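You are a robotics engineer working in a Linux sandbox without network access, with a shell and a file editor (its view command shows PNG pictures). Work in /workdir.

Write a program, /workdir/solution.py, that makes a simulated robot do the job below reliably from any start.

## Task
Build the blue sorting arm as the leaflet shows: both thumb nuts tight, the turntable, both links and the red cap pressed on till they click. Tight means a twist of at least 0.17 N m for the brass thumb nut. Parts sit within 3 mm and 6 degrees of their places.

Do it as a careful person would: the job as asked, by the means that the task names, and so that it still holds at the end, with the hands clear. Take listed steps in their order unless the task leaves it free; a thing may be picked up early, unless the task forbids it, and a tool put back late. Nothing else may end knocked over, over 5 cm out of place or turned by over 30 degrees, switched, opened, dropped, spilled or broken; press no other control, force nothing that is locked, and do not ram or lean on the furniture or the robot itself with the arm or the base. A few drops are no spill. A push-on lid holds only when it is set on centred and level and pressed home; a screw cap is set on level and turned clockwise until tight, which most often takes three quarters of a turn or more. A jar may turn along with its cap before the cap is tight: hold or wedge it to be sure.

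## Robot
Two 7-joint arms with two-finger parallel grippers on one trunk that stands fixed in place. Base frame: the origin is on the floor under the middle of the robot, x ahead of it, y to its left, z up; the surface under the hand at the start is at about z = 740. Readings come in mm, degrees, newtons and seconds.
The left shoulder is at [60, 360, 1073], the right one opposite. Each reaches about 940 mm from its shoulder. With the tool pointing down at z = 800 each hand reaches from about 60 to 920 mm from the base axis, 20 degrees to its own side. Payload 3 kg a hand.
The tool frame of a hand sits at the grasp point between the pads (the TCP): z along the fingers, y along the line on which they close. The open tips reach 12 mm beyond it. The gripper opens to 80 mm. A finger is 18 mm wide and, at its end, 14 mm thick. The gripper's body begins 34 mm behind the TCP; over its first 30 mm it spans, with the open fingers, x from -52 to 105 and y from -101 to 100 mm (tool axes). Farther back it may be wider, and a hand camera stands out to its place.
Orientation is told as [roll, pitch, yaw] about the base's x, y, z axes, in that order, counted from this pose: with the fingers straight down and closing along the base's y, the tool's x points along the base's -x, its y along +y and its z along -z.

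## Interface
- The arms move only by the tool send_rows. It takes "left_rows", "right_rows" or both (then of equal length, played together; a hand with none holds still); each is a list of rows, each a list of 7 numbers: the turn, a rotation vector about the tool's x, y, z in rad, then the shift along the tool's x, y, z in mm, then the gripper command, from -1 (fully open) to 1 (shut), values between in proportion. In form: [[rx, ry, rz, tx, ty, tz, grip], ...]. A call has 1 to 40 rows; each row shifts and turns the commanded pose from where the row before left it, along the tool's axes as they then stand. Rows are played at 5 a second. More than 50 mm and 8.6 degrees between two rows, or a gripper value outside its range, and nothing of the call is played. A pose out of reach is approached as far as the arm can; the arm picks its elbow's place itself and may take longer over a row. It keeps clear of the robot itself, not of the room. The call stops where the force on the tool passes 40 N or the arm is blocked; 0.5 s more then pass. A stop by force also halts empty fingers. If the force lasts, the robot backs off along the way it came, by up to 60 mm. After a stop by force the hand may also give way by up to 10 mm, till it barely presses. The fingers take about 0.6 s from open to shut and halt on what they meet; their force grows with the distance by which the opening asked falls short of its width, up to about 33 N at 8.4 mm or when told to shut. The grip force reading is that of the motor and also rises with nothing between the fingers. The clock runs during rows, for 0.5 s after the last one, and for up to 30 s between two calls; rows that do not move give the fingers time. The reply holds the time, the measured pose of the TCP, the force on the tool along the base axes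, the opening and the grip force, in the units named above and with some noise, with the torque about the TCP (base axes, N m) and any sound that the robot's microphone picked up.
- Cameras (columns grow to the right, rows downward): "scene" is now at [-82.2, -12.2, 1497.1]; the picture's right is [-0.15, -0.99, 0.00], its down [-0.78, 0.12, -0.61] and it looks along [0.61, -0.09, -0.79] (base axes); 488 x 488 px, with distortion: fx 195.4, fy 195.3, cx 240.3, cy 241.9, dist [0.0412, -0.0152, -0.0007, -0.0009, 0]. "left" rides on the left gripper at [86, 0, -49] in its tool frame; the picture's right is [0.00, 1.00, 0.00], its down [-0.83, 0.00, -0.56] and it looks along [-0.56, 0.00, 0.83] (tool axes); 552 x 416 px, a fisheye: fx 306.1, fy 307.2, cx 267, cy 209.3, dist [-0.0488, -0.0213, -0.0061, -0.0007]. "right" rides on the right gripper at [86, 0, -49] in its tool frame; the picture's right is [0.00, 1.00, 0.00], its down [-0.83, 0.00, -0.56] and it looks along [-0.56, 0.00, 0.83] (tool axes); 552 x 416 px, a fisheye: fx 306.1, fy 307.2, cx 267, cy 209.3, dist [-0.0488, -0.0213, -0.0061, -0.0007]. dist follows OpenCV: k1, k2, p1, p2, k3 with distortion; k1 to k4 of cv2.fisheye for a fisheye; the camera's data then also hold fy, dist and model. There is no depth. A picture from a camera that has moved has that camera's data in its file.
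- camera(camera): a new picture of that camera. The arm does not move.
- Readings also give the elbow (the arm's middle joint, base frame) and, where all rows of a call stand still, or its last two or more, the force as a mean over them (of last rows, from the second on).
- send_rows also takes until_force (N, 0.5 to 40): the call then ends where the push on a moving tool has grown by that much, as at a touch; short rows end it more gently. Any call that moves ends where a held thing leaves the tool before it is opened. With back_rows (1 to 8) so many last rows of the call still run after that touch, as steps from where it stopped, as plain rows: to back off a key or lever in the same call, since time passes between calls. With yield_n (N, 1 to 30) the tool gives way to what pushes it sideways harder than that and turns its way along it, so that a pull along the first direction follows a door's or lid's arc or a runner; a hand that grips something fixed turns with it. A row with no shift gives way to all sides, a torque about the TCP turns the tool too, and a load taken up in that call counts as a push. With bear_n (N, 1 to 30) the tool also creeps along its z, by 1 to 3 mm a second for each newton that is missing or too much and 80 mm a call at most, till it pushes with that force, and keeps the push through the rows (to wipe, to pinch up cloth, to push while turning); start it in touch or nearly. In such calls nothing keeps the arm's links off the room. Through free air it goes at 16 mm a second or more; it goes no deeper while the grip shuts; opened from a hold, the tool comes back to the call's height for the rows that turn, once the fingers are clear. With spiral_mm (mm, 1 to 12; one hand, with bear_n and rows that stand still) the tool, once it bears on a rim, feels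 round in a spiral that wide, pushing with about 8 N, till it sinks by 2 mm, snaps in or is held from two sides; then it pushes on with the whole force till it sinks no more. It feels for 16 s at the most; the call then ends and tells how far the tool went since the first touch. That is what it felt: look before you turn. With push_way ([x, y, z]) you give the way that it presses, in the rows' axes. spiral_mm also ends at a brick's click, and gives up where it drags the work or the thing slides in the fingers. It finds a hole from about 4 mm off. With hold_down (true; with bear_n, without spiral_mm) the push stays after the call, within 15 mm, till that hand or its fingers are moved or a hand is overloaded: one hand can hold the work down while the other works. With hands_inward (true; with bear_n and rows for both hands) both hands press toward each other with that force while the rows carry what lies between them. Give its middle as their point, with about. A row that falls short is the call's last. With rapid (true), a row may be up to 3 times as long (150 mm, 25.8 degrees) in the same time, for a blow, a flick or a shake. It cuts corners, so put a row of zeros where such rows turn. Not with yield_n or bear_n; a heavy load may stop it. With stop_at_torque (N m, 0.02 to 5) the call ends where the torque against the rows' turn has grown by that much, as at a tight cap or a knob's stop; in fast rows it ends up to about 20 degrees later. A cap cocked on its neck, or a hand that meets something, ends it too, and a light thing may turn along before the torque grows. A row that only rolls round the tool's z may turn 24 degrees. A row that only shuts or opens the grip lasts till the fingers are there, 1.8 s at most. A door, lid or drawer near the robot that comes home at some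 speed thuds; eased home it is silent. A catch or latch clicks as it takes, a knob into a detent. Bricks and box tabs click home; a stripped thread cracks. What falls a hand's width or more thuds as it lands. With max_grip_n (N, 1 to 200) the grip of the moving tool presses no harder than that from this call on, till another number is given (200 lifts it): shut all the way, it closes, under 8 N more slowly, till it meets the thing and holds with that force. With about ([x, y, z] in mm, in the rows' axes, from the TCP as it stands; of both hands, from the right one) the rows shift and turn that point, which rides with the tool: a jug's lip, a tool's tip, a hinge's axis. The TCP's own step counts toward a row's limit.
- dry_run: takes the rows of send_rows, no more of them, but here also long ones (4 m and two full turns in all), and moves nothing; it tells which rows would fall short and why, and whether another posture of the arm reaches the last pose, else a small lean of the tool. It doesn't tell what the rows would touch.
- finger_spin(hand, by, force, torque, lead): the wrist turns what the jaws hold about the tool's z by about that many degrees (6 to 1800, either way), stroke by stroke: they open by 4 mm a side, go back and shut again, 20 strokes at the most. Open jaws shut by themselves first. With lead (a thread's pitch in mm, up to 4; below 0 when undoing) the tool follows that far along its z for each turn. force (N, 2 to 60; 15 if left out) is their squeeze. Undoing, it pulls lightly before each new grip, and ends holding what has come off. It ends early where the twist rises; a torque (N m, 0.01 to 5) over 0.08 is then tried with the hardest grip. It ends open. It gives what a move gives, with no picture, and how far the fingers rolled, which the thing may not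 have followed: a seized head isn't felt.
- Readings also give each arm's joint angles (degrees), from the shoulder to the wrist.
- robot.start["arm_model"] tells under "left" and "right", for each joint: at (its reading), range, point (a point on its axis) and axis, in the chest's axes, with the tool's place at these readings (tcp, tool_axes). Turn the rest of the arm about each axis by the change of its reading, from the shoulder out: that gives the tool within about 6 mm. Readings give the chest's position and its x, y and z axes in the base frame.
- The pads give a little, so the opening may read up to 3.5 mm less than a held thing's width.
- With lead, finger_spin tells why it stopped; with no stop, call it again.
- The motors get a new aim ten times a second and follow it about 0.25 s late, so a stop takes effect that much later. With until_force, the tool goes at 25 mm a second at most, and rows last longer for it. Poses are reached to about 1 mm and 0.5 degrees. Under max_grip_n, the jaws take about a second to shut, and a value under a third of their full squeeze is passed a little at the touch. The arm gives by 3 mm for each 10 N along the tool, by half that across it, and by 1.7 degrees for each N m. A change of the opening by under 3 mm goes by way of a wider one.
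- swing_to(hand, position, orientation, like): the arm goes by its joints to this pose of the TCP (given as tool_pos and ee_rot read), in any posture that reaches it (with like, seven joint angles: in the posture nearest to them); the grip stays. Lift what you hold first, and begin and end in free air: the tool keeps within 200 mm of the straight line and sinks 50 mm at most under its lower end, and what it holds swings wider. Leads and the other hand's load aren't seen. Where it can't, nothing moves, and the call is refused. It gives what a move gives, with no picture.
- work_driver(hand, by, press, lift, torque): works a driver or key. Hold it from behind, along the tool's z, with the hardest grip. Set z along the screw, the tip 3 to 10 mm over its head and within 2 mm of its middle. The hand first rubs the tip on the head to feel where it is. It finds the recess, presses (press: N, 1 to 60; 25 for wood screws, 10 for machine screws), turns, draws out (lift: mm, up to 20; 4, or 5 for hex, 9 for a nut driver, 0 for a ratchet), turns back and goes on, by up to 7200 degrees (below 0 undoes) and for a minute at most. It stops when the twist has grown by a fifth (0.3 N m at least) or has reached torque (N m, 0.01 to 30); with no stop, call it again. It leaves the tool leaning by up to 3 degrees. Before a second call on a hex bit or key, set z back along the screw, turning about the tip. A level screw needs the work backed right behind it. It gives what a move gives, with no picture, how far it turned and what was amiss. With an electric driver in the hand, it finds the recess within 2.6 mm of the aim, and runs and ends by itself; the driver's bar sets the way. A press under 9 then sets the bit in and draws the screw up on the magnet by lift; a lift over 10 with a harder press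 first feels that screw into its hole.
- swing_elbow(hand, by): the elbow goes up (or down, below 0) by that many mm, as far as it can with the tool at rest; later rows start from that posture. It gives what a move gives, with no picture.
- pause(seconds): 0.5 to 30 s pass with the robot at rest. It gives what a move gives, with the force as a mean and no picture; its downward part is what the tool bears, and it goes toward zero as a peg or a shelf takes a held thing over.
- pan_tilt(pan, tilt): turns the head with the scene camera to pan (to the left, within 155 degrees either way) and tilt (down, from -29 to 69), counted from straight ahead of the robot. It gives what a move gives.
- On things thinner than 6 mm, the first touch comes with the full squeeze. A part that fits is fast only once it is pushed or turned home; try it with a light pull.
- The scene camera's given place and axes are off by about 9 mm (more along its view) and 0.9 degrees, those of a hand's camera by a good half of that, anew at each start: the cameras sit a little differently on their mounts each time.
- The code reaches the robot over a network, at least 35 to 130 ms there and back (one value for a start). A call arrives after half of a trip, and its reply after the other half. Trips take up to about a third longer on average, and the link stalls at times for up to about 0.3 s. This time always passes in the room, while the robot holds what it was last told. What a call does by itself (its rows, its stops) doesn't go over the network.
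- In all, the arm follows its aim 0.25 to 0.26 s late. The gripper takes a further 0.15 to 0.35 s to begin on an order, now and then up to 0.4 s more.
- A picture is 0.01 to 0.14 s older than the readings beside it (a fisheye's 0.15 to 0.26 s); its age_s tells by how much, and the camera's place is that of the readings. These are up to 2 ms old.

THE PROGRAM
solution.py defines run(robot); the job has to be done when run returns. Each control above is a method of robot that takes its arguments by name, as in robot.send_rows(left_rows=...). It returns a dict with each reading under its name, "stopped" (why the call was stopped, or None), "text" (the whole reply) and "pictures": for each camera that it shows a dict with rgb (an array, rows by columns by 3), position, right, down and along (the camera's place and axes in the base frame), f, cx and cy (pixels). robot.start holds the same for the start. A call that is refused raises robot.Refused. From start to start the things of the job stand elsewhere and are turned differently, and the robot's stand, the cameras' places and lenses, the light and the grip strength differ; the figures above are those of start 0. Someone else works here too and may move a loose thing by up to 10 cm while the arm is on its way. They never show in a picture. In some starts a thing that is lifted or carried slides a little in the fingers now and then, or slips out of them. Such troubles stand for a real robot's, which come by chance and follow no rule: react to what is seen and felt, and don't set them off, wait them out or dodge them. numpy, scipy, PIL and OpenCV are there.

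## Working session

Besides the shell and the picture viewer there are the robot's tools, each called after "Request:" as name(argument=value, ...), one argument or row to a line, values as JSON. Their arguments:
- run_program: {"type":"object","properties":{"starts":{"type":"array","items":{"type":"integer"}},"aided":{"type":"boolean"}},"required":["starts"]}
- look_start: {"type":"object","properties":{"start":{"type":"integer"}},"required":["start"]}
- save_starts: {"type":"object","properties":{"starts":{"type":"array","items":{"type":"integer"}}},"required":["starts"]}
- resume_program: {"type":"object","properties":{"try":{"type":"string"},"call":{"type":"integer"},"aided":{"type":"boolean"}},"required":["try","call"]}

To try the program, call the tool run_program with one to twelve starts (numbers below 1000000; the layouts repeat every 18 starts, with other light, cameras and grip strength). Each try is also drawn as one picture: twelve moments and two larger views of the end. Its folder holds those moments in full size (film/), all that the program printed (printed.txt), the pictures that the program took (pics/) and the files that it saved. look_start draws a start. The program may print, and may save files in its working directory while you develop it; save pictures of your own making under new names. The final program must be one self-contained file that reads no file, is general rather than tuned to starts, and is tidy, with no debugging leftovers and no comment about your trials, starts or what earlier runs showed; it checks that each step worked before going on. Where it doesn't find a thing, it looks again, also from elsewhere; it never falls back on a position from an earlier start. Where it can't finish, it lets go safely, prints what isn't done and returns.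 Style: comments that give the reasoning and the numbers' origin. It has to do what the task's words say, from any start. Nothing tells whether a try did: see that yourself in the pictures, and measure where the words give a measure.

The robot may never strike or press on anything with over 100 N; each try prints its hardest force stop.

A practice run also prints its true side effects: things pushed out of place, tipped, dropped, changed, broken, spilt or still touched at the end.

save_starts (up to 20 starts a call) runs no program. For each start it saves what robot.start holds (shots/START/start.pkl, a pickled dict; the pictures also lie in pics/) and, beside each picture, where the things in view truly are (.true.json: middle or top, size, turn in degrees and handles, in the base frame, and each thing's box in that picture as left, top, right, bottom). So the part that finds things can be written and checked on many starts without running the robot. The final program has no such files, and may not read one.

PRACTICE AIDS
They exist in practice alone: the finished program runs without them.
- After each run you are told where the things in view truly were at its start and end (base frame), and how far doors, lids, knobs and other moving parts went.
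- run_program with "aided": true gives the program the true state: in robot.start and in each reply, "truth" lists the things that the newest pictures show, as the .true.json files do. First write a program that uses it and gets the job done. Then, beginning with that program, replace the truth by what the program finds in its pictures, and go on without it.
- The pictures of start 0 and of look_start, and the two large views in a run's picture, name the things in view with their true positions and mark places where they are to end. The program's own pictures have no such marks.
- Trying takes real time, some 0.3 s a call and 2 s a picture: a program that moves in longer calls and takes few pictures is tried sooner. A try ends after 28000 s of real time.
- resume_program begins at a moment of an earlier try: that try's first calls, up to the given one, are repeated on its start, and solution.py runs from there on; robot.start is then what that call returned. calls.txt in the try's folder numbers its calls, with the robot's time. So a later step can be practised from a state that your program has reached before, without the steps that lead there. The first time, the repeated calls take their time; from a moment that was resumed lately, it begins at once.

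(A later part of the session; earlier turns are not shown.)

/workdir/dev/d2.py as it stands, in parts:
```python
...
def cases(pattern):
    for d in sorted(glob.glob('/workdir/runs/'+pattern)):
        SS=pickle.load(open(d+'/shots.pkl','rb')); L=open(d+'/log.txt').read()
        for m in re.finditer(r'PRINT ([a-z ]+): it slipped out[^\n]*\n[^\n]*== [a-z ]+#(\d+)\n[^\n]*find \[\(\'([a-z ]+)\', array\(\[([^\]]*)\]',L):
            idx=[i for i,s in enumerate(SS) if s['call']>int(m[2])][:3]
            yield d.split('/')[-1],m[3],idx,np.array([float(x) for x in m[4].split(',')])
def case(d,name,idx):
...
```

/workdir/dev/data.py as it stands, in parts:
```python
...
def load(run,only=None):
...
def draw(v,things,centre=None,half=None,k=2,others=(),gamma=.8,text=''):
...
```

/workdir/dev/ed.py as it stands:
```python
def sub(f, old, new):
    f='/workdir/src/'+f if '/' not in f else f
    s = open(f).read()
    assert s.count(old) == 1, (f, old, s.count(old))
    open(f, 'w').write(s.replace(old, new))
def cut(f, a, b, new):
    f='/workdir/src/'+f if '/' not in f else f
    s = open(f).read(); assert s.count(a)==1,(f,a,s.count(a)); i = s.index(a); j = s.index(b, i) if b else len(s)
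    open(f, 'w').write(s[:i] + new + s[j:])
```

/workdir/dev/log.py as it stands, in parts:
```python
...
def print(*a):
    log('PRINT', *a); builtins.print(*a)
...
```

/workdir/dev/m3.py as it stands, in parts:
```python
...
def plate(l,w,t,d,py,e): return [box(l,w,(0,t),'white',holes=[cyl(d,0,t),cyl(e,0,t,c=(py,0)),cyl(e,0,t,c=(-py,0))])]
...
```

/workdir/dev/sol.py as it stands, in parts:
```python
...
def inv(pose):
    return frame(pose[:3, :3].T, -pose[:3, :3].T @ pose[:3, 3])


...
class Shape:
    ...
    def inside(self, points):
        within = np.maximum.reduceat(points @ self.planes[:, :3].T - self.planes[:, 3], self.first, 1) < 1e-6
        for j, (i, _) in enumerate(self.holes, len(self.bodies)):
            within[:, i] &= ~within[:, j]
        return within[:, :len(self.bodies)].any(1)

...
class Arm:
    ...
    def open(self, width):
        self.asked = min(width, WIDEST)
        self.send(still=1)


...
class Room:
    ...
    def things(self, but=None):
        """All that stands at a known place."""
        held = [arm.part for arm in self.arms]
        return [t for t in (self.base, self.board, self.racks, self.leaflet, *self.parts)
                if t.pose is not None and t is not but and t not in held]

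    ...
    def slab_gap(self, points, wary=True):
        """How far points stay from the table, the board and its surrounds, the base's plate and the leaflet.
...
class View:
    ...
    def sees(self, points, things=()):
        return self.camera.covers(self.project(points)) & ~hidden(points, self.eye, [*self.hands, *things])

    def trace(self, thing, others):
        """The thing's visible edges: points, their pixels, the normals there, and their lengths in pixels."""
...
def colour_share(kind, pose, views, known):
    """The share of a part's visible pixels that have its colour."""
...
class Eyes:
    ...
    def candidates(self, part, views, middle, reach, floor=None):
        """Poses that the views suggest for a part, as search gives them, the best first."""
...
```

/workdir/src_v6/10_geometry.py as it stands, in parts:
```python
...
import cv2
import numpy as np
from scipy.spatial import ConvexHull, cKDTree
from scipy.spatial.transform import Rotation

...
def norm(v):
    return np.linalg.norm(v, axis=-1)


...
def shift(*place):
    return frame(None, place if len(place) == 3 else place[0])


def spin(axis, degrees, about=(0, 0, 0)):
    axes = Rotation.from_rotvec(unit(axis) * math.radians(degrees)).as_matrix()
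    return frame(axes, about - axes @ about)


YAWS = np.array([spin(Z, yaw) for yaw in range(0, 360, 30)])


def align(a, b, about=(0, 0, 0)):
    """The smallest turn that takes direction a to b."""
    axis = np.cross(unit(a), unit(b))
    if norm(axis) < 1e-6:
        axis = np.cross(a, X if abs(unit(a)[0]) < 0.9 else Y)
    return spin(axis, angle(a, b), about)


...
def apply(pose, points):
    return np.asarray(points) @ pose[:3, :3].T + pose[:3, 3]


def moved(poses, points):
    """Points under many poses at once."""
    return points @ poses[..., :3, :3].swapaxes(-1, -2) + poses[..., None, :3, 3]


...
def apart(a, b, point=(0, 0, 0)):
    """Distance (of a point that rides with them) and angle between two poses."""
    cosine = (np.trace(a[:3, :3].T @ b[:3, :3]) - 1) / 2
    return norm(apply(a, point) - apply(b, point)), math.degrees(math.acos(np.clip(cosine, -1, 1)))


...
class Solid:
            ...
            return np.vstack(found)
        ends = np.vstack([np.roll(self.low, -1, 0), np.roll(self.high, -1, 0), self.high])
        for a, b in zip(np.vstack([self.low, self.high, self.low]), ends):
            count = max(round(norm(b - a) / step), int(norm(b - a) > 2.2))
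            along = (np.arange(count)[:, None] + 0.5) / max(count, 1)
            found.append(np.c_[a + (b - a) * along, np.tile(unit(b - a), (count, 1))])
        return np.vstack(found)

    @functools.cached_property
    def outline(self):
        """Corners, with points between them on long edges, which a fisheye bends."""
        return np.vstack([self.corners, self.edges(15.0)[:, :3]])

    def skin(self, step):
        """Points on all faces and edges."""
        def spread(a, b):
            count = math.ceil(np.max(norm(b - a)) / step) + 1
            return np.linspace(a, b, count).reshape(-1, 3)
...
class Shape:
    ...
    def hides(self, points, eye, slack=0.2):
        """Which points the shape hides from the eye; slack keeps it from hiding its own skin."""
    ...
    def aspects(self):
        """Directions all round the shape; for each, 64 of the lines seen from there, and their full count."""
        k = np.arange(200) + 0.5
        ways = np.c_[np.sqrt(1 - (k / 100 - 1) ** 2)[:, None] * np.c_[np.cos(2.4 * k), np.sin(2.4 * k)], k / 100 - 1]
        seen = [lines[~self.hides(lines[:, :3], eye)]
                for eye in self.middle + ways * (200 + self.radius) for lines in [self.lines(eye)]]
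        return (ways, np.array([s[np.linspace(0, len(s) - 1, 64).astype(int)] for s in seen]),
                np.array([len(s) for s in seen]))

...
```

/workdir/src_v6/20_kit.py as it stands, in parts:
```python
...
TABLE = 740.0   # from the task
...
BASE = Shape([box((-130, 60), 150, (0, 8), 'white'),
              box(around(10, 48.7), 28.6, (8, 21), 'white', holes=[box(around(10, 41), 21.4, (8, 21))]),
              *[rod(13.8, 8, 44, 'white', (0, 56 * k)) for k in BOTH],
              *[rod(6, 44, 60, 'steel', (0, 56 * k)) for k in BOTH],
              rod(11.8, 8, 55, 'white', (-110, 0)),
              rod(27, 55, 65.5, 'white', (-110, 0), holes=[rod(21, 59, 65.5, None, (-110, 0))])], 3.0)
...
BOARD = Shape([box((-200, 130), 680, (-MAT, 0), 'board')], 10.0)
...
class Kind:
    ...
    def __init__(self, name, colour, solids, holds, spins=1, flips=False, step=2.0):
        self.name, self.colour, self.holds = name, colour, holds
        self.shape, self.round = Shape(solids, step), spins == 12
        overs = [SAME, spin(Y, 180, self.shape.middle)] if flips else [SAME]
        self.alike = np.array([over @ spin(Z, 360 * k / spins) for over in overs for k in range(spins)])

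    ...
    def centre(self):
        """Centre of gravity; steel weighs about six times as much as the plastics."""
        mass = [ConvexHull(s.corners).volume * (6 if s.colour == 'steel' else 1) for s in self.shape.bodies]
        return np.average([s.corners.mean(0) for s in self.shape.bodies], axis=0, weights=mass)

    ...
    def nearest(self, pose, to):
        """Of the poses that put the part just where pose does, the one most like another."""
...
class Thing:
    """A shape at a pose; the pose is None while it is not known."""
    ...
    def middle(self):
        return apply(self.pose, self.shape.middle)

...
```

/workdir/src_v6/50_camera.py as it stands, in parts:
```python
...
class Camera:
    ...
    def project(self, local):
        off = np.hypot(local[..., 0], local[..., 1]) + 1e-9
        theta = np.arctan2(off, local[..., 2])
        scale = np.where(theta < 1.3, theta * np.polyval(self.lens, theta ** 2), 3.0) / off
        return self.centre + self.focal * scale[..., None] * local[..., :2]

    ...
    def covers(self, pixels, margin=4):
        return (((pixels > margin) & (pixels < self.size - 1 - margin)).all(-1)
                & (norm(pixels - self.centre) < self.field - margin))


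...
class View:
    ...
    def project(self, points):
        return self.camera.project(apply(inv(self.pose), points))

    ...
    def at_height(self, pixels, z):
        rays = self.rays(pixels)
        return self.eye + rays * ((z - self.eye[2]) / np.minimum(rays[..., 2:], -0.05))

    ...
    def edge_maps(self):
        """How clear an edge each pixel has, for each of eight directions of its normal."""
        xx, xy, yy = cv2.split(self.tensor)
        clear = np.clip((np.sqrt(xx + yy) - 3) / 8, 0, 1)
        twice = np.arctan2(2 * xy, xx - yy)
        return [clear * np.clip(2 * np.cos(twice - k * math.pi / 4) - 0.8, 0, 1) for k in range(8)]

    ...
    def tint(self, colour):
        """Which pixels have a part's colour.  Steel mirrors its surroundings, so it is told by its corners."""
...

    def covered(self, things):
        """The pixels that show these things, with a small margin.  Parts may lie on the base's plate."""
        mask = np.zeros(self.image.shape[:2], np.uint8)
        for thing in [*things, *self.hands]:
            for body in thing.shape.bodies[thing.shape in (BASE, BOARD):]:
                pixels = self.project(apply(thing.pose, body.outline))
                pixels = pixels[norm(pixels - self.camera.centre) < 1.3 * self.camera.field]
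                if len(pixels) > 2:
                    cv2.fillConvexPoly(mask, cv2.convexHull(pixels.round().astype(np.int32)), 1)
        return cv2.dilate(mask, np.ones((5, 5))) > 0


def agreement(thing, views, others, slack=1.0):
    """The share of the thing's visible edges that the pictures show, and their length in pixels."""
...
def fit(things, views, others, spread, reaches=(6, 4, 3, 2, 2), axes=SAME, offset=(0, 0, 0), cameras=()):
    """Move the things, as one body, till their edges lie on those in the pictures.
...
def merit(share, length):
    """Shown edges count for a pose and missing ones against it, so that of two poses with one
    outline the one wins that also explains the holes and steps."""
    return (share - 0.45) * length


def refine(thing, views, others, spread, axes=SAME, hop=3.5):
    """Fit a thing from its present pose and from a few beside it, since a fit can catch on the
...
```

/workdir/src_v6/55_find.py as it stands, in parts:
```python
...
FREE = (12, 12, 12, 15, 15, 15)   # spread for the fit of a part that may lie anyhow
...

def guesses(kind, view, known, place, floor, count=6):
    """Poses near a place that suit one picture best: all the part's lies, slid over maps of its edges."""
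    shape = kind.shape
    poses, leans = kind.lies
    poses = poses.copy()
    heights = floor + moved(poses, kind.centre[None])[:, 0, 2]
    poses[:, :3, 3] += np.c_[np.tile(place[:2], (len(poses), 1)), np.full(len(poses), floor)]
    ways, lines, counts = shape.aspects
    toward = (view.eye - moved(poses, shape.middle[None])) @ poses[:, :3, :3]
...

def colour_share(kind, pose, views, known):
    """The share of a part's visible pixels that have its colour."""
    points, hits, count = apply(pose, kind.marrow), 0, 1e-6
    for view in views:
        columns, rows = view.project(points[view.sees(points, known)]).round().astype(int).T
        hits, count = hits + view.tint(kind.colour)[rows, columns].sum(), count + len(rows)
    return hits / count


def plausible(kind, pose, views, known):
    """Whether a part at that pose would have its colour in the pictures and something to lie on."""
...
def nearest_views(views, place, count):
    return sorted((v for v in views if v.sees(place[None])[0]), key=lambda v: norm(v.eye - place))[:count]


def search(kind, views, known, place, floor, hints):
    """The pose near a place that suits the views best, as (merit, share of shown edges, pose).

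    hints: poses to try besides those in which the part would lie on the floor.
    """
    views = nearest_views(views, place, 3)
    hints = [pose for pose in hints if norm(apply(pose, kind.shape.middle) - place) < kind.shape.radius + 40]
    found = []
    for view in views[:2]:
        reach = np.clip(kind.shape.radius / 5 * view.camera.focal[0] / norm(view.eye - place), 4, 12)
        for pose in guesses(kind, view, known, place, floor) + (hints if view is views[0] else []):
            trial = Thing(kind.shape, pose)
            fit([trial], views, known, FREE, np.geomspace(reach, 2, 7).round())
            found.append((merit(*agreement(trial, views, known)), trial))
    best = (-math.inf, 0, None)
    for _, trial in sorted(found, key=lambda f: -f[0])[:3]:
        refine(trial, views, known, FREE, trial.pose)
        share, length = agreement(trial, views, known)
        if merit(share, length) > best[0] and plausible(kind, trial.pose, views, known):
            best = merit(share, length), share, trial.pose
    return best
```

View /workdir/v/a.png

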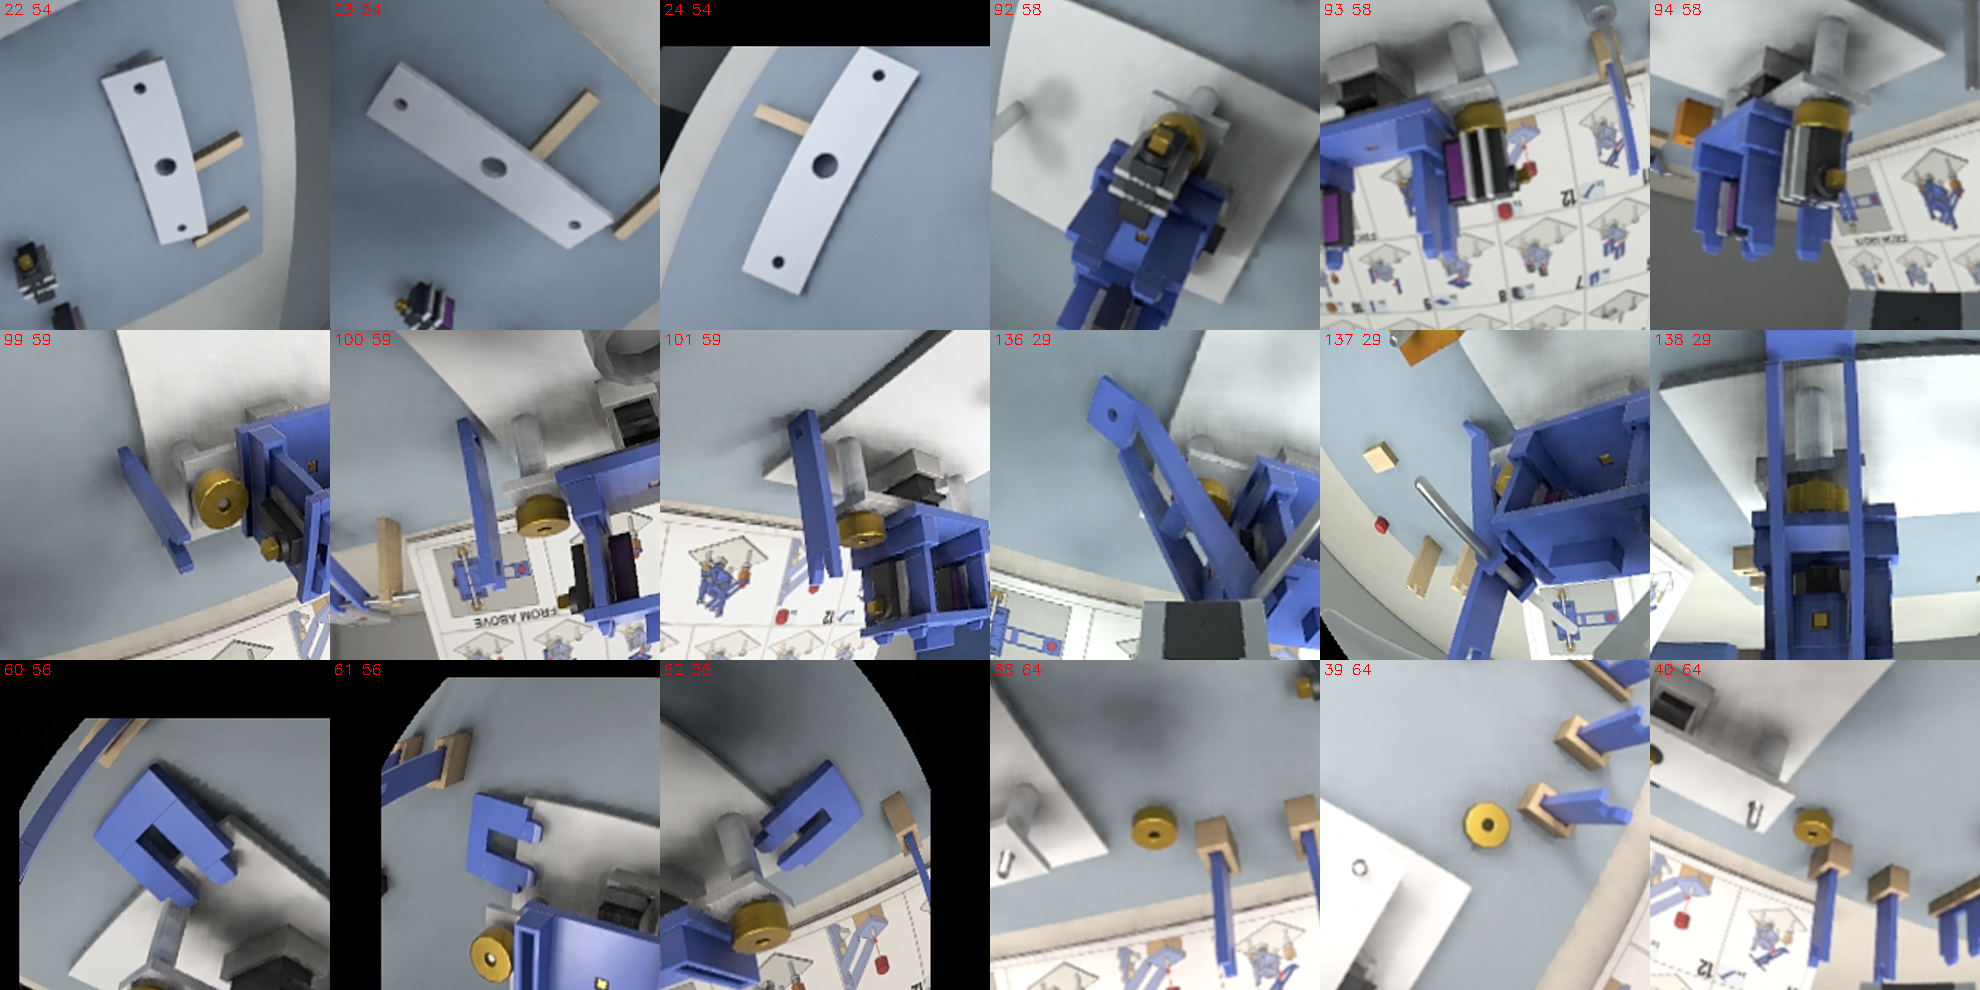

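```bash
cd /workdir/dev; cat > e1.py <<'E'
from ed import *
sub('10_geometry.py','import numpy as np\nfrom scipy.spatial','import numpy as np\nfrom scipy.ndimage import gaussian_filter\nfrom scipy.spatial')
sub('10_geometry.py','''YAWS = np.array([spin(Z, yaw) for yaw in range(0, 360, 30)])
''','''YAWS = np.array([spin(Z, yaw) for yaw in range(0, 360, 30)])
# 200 directions on a spiral at the golden angle, some 14 degrees apart
ALL_ROUND = np.array([(math.sqrt(1 - z * z) * math.cos(2.4 * k), math.sqrt(1 - z * z) * math.sin(2.4 * k), z)
                      for k, z in enumerate(np.arange(-0.995, 1, 0.01), 0)])
''')
cut('10_geometry.py','''        """Directions all round the shape;''','''    @functools.cached_property
    def cloud''','''        """For each direction of ALL_ROUND, 64 of the lines seen from there, and their full count."""
        seen = [lines[~self.hides(lines[:, :3], eye)]
                for eye in self.middle + ALL_ROUND * (200 + self.radius) for lines in [self.lines(eye)]]
        return np.array([s[np.linspace(0, len(s) - 1, 64).astype(int)] for s in seen]), np.array([len(s) for s in seen])

''')
sub('10_geometry.py',"0.01), 0)])","0.01))])")
cut('50_camera.py','    def covered(self, things):','''                pixels = self.project(apply(thing.pose, body.outline))''','''    def covered(self, things, colour=None, within=math.inf):
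        """The pixels that show these things, with a small margin.  Parts may lie on the base's plate.

        colour, within: only their solids of that colour, or as near as that to the eye.
        """
        mask = np.zeros(self.image.shape[:2], np.uint8)
        for thing in [*things, *self.hands]:
            for body in thing.shape.bodies[thing.shape in (BASE, BOARD) and not colour:]:
                if colour not in (None, body.colour or colour) or norm(apply(thing.pose, body.corners.mean(0)) - self.eye) > within:
                    continue
''')
cut('55_find.py','def guesses(','def colour_share','''def slide_merits(kind, poses, view, place, unclear):
    """How well poses about a place suit a picture, when slid across it by up to 7 strides each way.

    unclear: where the eight maps of its edges, and that of the part's colour, tell nothing.
    Returns the slides in pixels, and for each the merits of the poses.
    """
    shape = kind.shape
    lines, counts = shape.aspects
    aspect = np.argmax(((view.eye - moved(poses, shape.middle[None])) @ poses[:, :3, :3])[:, 0] @ ALL_ROUND.T, 1)
    pixels = view.project(moved(poses, lines[aspect, :, :3]))
    along = view.project(moved(poses, lines[aspect, :, :3] + 0.1 * lines[aspect, :, 3:])) - pixels
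    layers = np.round(np.arctan2(along[..., 0], -along[..., 1]) * 8 / math.pi).astype(int) % 8
    pixels = np.concatenate([pixels, view.project(moved(poses, kind.marrow))], 1)
    layers = np.c_[layers, np.full((len(poses), len(kind.marrow)), 8)]

    # Yaws are 10 degrees apart, so an edge may be off by a twelfth of the radius: the maps are spread by that.
    stride = max(2, round(shape.radius / 12 * view.camera.focal[0] / norm(place - view.eye)))
    maps = [cv2.blur(cv2.dilate(m, np.ones((stride + 1 | 1,) * 2)), (stride | 1,) * 2) for m in view.edge_maps()]
    maps = np.array(maps + [view.tint(kind.colour) | (kind.colour == 'steel')], np.float32)
    outside = ~view.camera.covers(np.dstack(np.mgrid[:maps.shape[1], :maps.shape[2]][::-1]))
    maps = np.where(unclear | outside, np.float32(0.3), maps)
    slides = stride * np.array(list(itertools.product(range(-7, 8), repeat=2)))
    maps = np.pad(maps, ((0, 0), *[(14 * stride,) * 2] * 2), constant_values=0.3)
    pixels = np.clip(pixels.round().astype(int), -7 * stride, view.camera.size - 1 + 7 * stride) + 14 * stride
    index = (layers * maps.shape[1] + pixels[..., 1]) * maps.shape[2] + pixels[..., 0]
    weights = np.r_[np.full(64, 1 / 64), np.full(len(kind.marrow), 0.5 / len(kind.marrow))]
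    scores = np.array([maps.ravel()[index + row * maps.shape[2] + column] @ weights for column, row in slides])
    return slides, (scores - 0.75) * (counts[aspect] / counts.mean()) ** 0.5


def distinct(kind, poses, count):
    """The first so many of the poses that are not much like an earlier one."""
    found = []
    for pose in poses:
        if all(np.greater(apart(kind.nearest(pose, other), other, kind.centre), (8, 22)).any() for other in found):
            found.append(pose)
            if len(found) == count:
                break
    return found


def lying_guesses(kind, view, known, place, floor):
    """Of the part's lies on the floor near a place, those that suit one picture best."""
    poses, leans = kind.lies
    poses = shift(*place[:2], floor) @ poses
    slides, merits = slide_merits(kind, poses, view, place, view.covered(known))
    best = np.argsort(leans / 1000 - merits.max(0))[:300]
    centres = moved(poses[best], kind.centre[None])[:, 0]
    ends = view.at_height(view.project(centres) + slides[merits[:, best].argmax(0)], centres[:, 2:])
    return distinct(kind, (shift(move) @ pose for move, pose in zip(ends - centres, poses[best])), 6)


def free_guesses(kind, views, known, place):
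    """Of all turns of the part, at all points round a place, those that suit the pictures best together."""
    rolls = np.array([spin(Z, roll) for roll in range(0, 360 // len(kind.alike) * (1 + kind.flips), 15)])
    poses = shift(place) @ np.vstack([align(Z, way) @ rolls for way in ALL_ROUND]) @ shift(-kind.centre)
    moves = np.array(list(itertools.product(np.linspace(-0.5, 0.5, 11) * kind.shape.radius, repeat=3)))
    total = 0
    for view in views:
        hiding = view.covered(known, within=norm(place - view.eye) - 10)
        slides, merits = slide_merits(kind, poses, view, place, np.array([hiding] * 8 + [hiding | view.covered(known, kind.colour)]))
        total += merits[cKDTree(slides).query(view.project(place + moves) - view.project(place))[1]]
    return distinct(kind, (shift(moves[total[:, i].argmax()]) @ poses[i] for i in np.argsort(-total.max(0))[:300]), 10)


def clumps(kind, views, known, middle):
    """Points in the space round a place that have the part's colour in the views, where no known thing explains it."""
    steps = np.arange(-200, 200, 5.0)
    grid = np.stack(np.meshgrid(middle[0] + steps, middle[1] + steps, TABLE + np.arange(10, 170, 5.0)), -1)
    heat = 0
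    for view in views:
        # The colour speaks for a point, though little where a known thing has it too; its lack
        # speaks against it, though little where a known thing may be in front.
        signs = np.where(view.tint(kind.colour), 1 - 0.8 * view.covered(known, kind.colour), 0.9 * view.covered(known) - 1)
        pixels = view.project(grid).astype(np.float32).reshape(len(steps), -1, 2)
        heat += view.camera.covers(pixels) * cv2.remap(np.float32(signs), pixels, None, cv2.INTER_NEAREST)
    size = min(kind.shape.radius, 45)
    heat, grid = gaussian_filter(np.maximum(heat, 0).reshape(grid.shape[:3]) ** 2, 0.3 * size / 5).ravel(), grid.reshape(-1, 3)
    for _ in range(4):
        place = grid[heat.argmax()]
        yield place
        heat[norm(grid - place) < size] = 0


''')
cut('55_find.py','def search(',None,'''def best_fit(kind, guesses, views, known):
    """Of guesses at a pose, the one that suits the views best once fitted, as (merit, share of shown edges, pose)."""
    found = []
    for pose in guesses:
        trial = Thing(kind.shape, pose)
        reach = np.clip(kind.shape.radius / 5 * views[0].camera.focal[0] / norm(views[0].eye - trial.middle), 4, 12)
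        fit([trial], views, known, FREE, np.geomspace(reach, 2, 7).round())
        found.append((merit(*agreement(trial, views, known)), trial))
    best = (-math.inf, 0, None)
    for _, trial in sorted(found, key=lambda f: -f[0])[:3]:
        refine(trial, views, known, FREE, trial.pose)
        share, length = agreement(trial, views, known)
        if merit(share, length) > best[0] and plausible(kind, trial.pose, views, known):
            best = merit(share, length), share, trial.pose
    return best


def search(kind, views, known, place, floor, hints):
    """The best fit of a part that lies on the floor near a place, or is at one of the hinted poses."""
    views = nearest_views(views, place, 3)
    guesses = [pose for view in views[:2] for pose in lying_guesses(kind, view, known, place, floor)]
    hints = [pose for pose in hints if views and norm(apply(pose, kind.shape.middle) - place) < kind.shape.radius + 40]
    return best_fit(kind, guesses + hints, views, known)
''')
sub('20_kit.py','''        self.name, self.colour, self.holds = name, colour, holds
''','''        self.name, self.colour, self.holds, self.flips = name, colour, holds, flips
''')
E
python3 e1.py; cd ..; ./build.sh; cd dev; cat > d3.py <<'E'
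from d2 import *
import sys
C=[c for p in ('028_*','033_*','036_*') for c in cases(p)]
sel=[int(a) for a in sys.argv[2:]] or range(len(C))
ims=[]
for k in sel:
    d,name,idx,last=C[k]
    e,room,part,views,t=case(d,name,idx); known=room.things(part); spot=np.r_[last[:2],760]; kind=part.kind
    t0=time.time(); out=[]
    for place in clumps(kind,views,known,spot):
        f=best_fit(kind,free_guesses(kind,views,known,place),views,known)
        out.append((f,place))
    s=' | '.join('%3.0f>%s'%(norm(p-t['centre']), '-' if f[2] is None else '%.0f %.2f %.0f'%(norm(apply(f[2],kind.shape.middle)-t['centre']),f[1],f[0])) for f,p in out)
    print(k,d[1:3],d[9:],name,'%.0fs'%(time.time()-t0),s,flush=True)
    f=max(out,key=lambda o:o[0][0])[0]
    ims+=[draw(v,[Thing(kind.shape,f[2])],t['centre'],110,1.2,known,text=str(k)) for v in views]
grid(ims,f'/workdir/v/{sys.argv[1]}.png',6)
E
export OMP_NUM_THREADS=1 OPENBLAS_NUM_THREADS=1; python3 d3.py a 17 18 29 31
```

```text
17 36 29 forearm 12s  67>- |   5>2 0.71 1100 |  51>- | 105>-
18 36 54 clamp plate 6s  93>99 0.43 -36 | 105>100 0.39 -118 |  35>1 0.93 1045 |  32>1 0.93 1043
29 36 58 left small servo 7s  85>- |  99>- |  77>74 0.59 48 | 110>107 0.30 -168
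31 36 59 right link 6s  19>1 0.88 581 | 209>208 0.73 135 |  41>14 0.51 81 | 198>208 0.77 51
```

```bash
cd /workdir/dev; export OMP_NUM_THREADS=1 OPENBLAS_NUM_THREADS=1; cat > d4.py <<'E'
from d2 import *
import sys
C=[c for p in ('028_*','033_*','036_*') for c in cases(p)]
ims=[]
for k in map(int,sys.argv[1:]):
    d,name,idx,last=C[k]
    e,room,part,views,t=case(d,name,idx); known=room.things(part); spot=np.r_[last[:2],760]; kind=part.kind
    P=list(clumps(kind,views,known,spot)); print(P,t['centre'])
    for v in views:
        im=v.rgb.copy(); ti=v.tint(kind.colour); im[ti]=(255,0,0); im[ti&v.covered(known,kind.colour)]=(255,160,0); im[v.covered(known)]//=2
        for p in P: cv2.circle(im,tuple(v.project(p).astype(int).tolist()),4,(0,255,0),1)
        ims.append(im)
    ims+=[v.rgb for v in views]
    print(best_fit(kind,free_guesses(kind,views,known,np.array(t['centre'])+(5,-5,5)),views,known))
grid(ims,'/workdir/v/a.png',3)
E
python3 d4.py 29
```

```text
[array([694.2, -65.9, 750. ]), array([714.2, -80.9, 750. ]), array([679.2, -45.9, 750. ]), array([684.2,  39.1, 750. ])] [667.0, -38.0, 826.0]
(np.float64(605.2217469095976), np.float64(0.7469579069049529), array([[  1.  ,   0.02,  -0.01, 667.06],
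       [ -0.02,   1.  ,   0.01, -40.11],
       [  0.01,  -0.01,   1.  , 812.3 ],
       [  0.  ,   0.  ,   0.  ,   1.  ]]))
```

View /workdir/v/a.png

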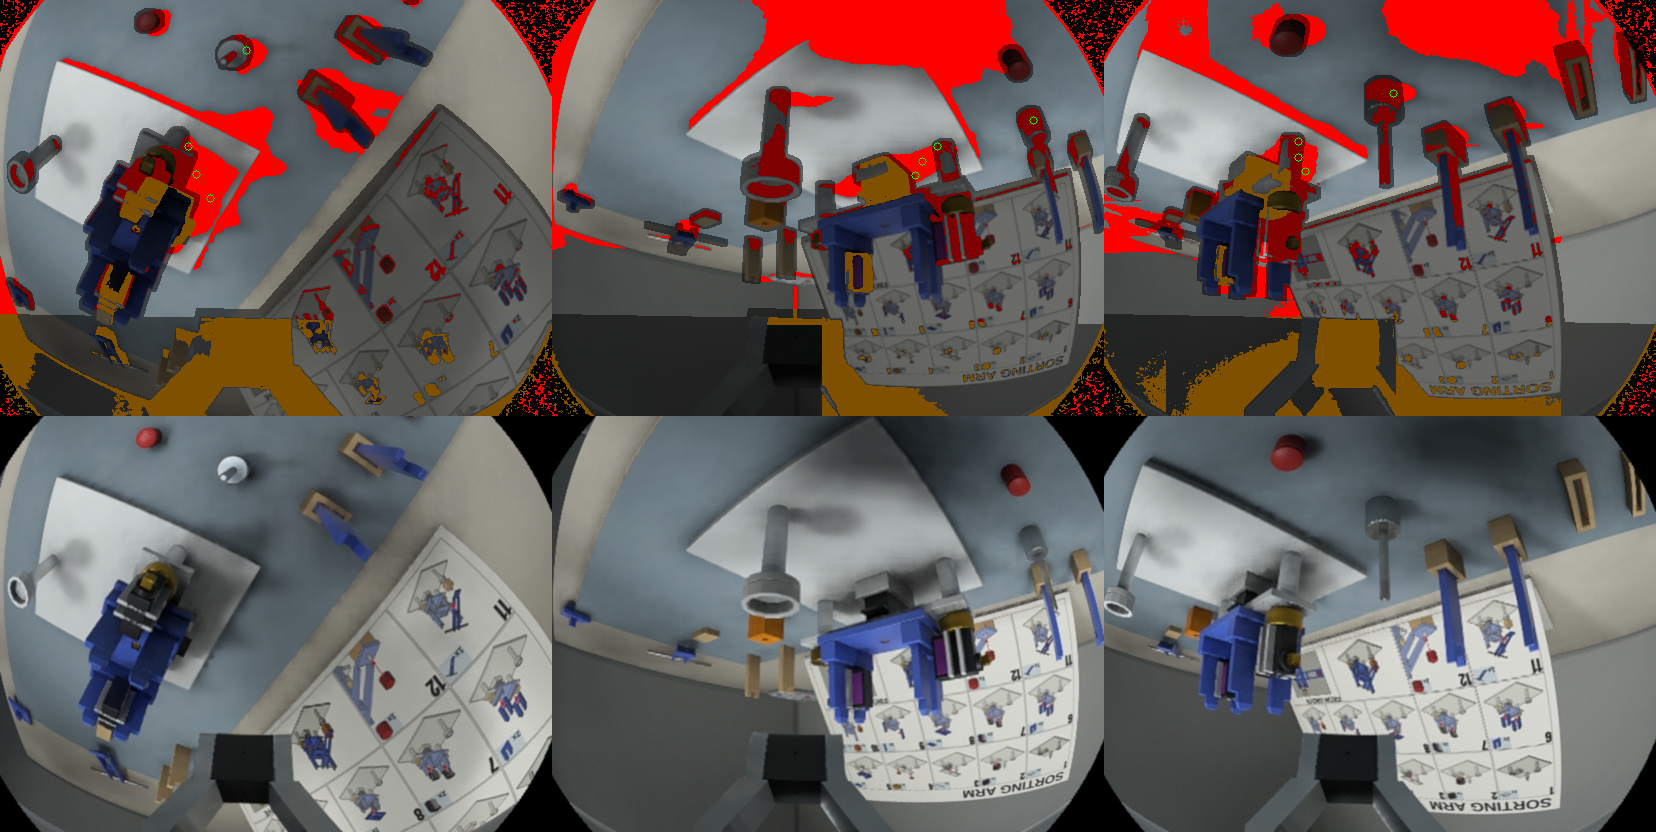

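```bash
cd /workdir/dev; export OMP_NUM_THREADS=1 OPENBLAS_NUM_THREADS=1; cat > e2.py <<'E'
from ed import *
cut('55_find.py',"        # The colour speaks for a point","        pixels = view.project(grid).astype(np.float32).reshape","""        # The colour speaks for a point, though little where a known thing has it too, or far from any
        # edge, as in a shadow.  Its lack speaks against it, though little where a known thing may be in front.
        busy = np.minimum(3 * cv2.GaussianBlur(np.max(view.edge_maps(), 0), (0, 0), 4), 1)
        signs = np.where(view.tint(kind.colour), busy * (1 - 0.8 * view.covered(known, kind.colour)),
                         0.9 * view.covered(known) - 1)
""")
sub('55_find.py',"    for _ in range(4):\n        place = grid","    for _ in range(6):\n        place = grid")
E
python3 e2.py; cd ..; ./build.sh; cd dev; (python3 d3.py a $(seq 0 19) > /tmp/o1 2>&1 &  python3 d3.py b $(seq 20 39) > /tmp/o2 2>&1; wait); cat /tmp/o1 /tmp/o2
```

```text
0 28 23 right thumb nut 5s   6>1 0.82 193 |  10>1 0.82 194 |  16>0 0.80 187 |  16>- |  19>3 0.60 83 |  18>7 0.54 52
1 28 23 right thumb nut 5s   5>1 0.88 234 |  13>1 0.87 231 |  15>1 0.86 227 |  15>1 0.87 228 |  18>1 0.87 232 |  20>10 0.52 41
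2 28 23 right side plate 9s 311>- | 278>- |  23>4 0.61 86 | 339>323 0.60 51 | 399>- | 390>-
3 28 23 right small servo 12s  16>1 0.83 477 | 130>- |  10>1 0.83 478 | 158>154 0.37 -86 | 218>- |  91>-
4 28 23 forearm 17s  58>17 0.54 422 |  14>2 0.77 1528 |  32>2 0.76 1509 | 182>- |  57>4 0.52 293 |  46>2 0.76 1511
5 28 30 wooden head 7s   4>1 0.90 405 |  26>12 0.42 -33 |  23>1 0.90 406 |  23>1 0.90 404 |  24>10 0.38 -61 |  24>1 0.90 405
6 28 33 electromagnet 6s  75>73 0.63 69 |  15>1 0.76 226 | 157>160 0.50 13 | 167>150 0.53 26 | 162>153 0.41 -21 | 197>-
7 28 34 electromagnet 6s  68>50 0.66 81 |  10>0 0.74 214 | 243>- | 168>151 0.84 37 | 221>- |  58>56 0.48 12
8 28 35 left thumb nut 6s   6>1 0.87 223 |  10>1 0.87 225 |  12>1 0.87 220 |  13>1 0.86 220 |  13>7 0.56 57 |  14>8 0.53 41
9 33 63 large servo 13s  23>1 0.75 453 | 179>- | 209>213 0.37 -81 | 236>225 0.61 168 | 213>225 0.47 15 | 156>140 0.49 42
10 33 63 left side plate 9s 269>273 0.61 57 |  24>0 0.80 499 |  21>0 0.80 500 | 241>- |  24>0 0.80 497 |  34>0 0.80 498
11 36 26 right thumb nut 6s   5>1 0.84 208 |  10>1 0.84 208 |  19>7 0.58 70 |  13>1 0.85 212 |  16>1 0.84 208 |  13>1 0.84 208
12 36 26 right small servo 13s 303>- | 147>156 0.47 16 | 365>362 0.52 33 | 126>125 0.44 -10 |  17>1 0.81 471 | 324>-
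13 36 26 bridge 11s  17>1 0.84 1049 |  37>1 0.84 1052 |  29>1 0.84 1051 |  54>31 0.32 -313 |  46>1 0.84 1050 |  44>-
14 36 26 wooden head 6s 835>- | 852>- | 877>- | 858>- | 847>- | 846>-
15 36 29 left small servo 12s 122>135 0.55 51 | 151>- |  14>1 0.80 541 | 146>142 0.49 23 | 148>152 0.47 12 | 106>109 0.29 -225
16 36 29 right link 8s   6>1 0.85 346 | 255>- | 142>- | 195>213 0.78 95 | 159>166 0.56 94 | 329>319 0.78 16
17 36 29 forearm 20s  67>- |   8>13 0.56 476 |  62>- | 105>- |  41>0 0.76 1310 |  53>-
18 36 54 clamp plate 10s   8>1 0.93 1044 |  56>13 0.66 430 |  55>9 0.65 443 | 108>108 0.45 -9 |  86>82 0.52 137 |  91>88 0.52 129
19 36 55 right thumb nut 7s   3>1 0.88 247 |  12>1 0.87 243 |  15>1 0.87 243 |  13>1 0.88 245 |  18>1 0.88 247 | 194>-
20 36 55 right side plate 9s 296>- |  28>1 0.86 744 | 326>310 0.69 47 | 203>206 0.61 111 |  14>1 0.86 744 | 262>-
21 36 55 left side plate 10s 284>- | 202>- |  24>1 0.72 398 | 216>- | 250>- | 249>-
22 36 55 right link 9s  27>11 0.79 197 | 185>189 0.70 56 | 166>178 0.71 99 |  26>1 0.86 271 | 121>130 0.67 83 |  26>1 0.86 270
23 36 56 left thumb nut 6s   6>0 0.85 218 |  10>0 0.85 217 |  12>0 0.85 217 |  14>0 0.85 215 |  12>0 0.85 217 |  14>0 0.85 215
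24 36 56 right side plate 10s  11>1 0.87 635 | 300>323 0.71 67 |  31>1 0.87 635 | 326>- |  30>1 0.82 569 | 211>210 0.69 95
25 36 57 right thumb nut 6s   4>1 0.87 250 |  14>1 0.87 247 |  13>1 0.87 250 |  13>1 0.87 250 |  16>9 0.50 28 |  17>7 0.55 63
26 36 57 left side plate 10s 284>- |  16>0 0.78 458 |  26>0 0.77 454 | 252>- | 152>130 0.42 -27 | 183>-
27 36 58 large servo 13s  35>11 0.61 290 |  11>1 0.73 616 | 167>- |  22>1 0.74 621 | 104>- |  62>-
28 36 58 turntable 13s  33>1 0.84 1477 |  31>1 0.84 1478 |  32>1 0.84 1478 |  47>1 0.84 1474 |  50>- |  51>7 0.47 58
29 36 58 left small servo 12s  79>71 0.55 52 |  86>74 0.49 12 |  97>- |   4>1 0.74 595 |  54>73 0.54 28 | 142>129 0.57 133
30 36 59 turntable 13s  34>0 0.72 1114 |  32>0 0.73 1116 |  22>0 0.73 1118 | 266>- |  48>- | 235>-
31 36 59 right link 9s 209>208 0.73 135 |  41>14 0.51 81 | 198>208 0.77 51 |  24>1 0.88 581 | 259>- | 195>210 0.68 62
32 36 61 left thumb nut 6s   3>1 0.85 222 |  13>1 0.85 221 |  16>4 0.55 71 |  16>1 0.85 224 |  14>1 0.85 224 | 112>-
33 36 61 left small servo 12s  85>- | 145>145 0.48 35 | 125>120 0.35 -127 |  14>1 0.85 572 | 210>- | 343>-
34 36 61 electromagnet 6s  33>1 0.78 328 |  67>74 0.33 -59 |   9>1 0.79 331 | 142>149 0.33 -34 | 217>222 0.47 6 | 247>230 0.59 29
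35 36 64 clamp plate 10s  60>14 0.53 150 | 132>114 0.52 86 |   6>1 0.85 812 | 261>- | 200>- | 161>-
36 36 64 left thumb nut 6s   8>1 0.83 190 |  10>1 0.83 190 |  11>1 0.83 190 |  24>10 0.53 40 |  14>1 0.84 192 |  13>2 0.65 97
37 36 67 large servo 14s 239>243 0.64 180 |  30>16 0.47 28 | 225>242 0.67 220 | 128>- |  24>11 0.52 101 |  22>1 0.72 472
38 36 67 electromagnet 6s  62>58 0.60 59 |  15>1 0.74 206 | 171>166 0.41 -14 | 182>191 0.63 26 | 301>310 0.60 49 | 157>151 0.43 -8
39 36 68 left thumb nut 6s   6>1 0.85 219 |   9>1 0.86 220 |  24>8 0.48 18 |  13>1 0.85 218 |  14>1 0.85 218 |  16>1 0.83 213
```

```bash
cd /workdir/dev; export OMP_NUM_THREADS=1 OPENBLAS_NUM_THREADS=1; cat > d5.py <<'E'
from d2 import *
import sys
C=[c for p in ('028_*','033_*','036_*') for c in cases(p)]
R=[]
for k in map(int,sys.argv[2:]):
    d,name,idx,last=C[k]
    e,room,part,views,t=case(d,name,idx); known=room.things(part); spot=np.r_[last[:2],760]; kind=part.kind
    F=[('free',best_fit(kind,free_guesses(kind,views,known,place),views,known)) for place in clumps(kind,views,known,spot)]
    F+=[('lie',f) for f in e.candidates(part,views,spot,200)]
    R+=[(k,how,*f) for how,f in F if f[2] is not None]
pickle.dump(R,open(sys.argv[1],'wb'))
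E
(python3 d5.py /tmp/r1.pkl $(seq 0 19) &  python3 d5.py /tmp/r2.pkl $(seq 20 39); wait)
cat > d6.py <<'E'
from d2 import *
C=[c for p in ('028_*','033_*','036_*') for c in cases(p)]
R=pickle.load(open('/tmp/r1.pkl','rb'))+pickle.load(open('/tmp/r2.pkl','rb')); ims=[]
for k,c in enumerate(C):
    e,room,part,views,t=case(*c[:3]); known=room.things(part); kind=part.kind; seen=[]
    for _,how,m,s,pose in sorted([r for r in R if r[0]==k],key=lambda r:-r[2]):
        mid=apply(pose,kind.shape.middle); err=norm(mid-t['centre'])
        if s<0.55 or any(norm(mid-o)<10 for o in seen): continue
        seen.append(mid)
        pts=apply(pose,kind.marrow); ins=np.any([t_.shape.inside(apply(inv(t_.pose),pts)) for t_ in known],0).mean()
        corners=apply(pose,kind.shape.cloud); 
        full=sum(v.trace(Thing(kind.shape,pose),[])[3].sum() for v in views); length=agreement(Thing(kind.shape,pose),views,known)[1]
        own=[]
        for v in views:
            px=v.project(pts[v.sees(pts,known)]).round().astype(int); own+=list((v.tint(kind.colour)&~v.covered(known,kind.colour))[px[:,1],px[:,0]])
        print(k,c[1],how,'TRUE ' if err<5 else 'false','err %.0f share %.2f merit %.0f inside %.2f slab %.0f visible %.2f colour %.2f own %.2f'%(err,s,m,ins,room.slab_gap(corners,False).min(),length/max(full,1),colour_share(kind,pose,views,known),np.mean(own)))
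        if err>=5 and ins<0.1: ims.append(draw(nearest_views(views,mid,1)[0],[Thing(kind.shape,pose)],mid,80,1.5,known,text=f'{k} {s:.2f}'))
grid(ims,'/workdir/v/a.png',8)
E
python3 d6.py
```

```text
0 right thumb nut lie TRUE  err 1 share 0.82 merit 200 inside 0.00 slab -1 visible 1.00 colour 0.93 own 0.93
1 right thumb nut lie TRUE  err 1 share 0.88 merit 236 inside 0.00 slab -1 visible 1.00 colour 0.94 own 0.94
2 right side plate lie false err 6 share 0.69 merit 93 inside 0.04 slab -4 visible 1.00 colour 1.00 own 1.00Traceback (most recent call last):
  File "/workdir/dev/d6.py", line 17, in <module>
    if err>=5 and ins<0.1: ims.append(draw(nearest_views(views,mid,1)[0],[Thing(kind.shape,pose)],mid,80,1.5,known,text=f'{k} {s:.2f}'))
                                           ~~~~~~~~~~~~~~~~~~~~~~~~~~^^^
IndexError: list index out of range
```

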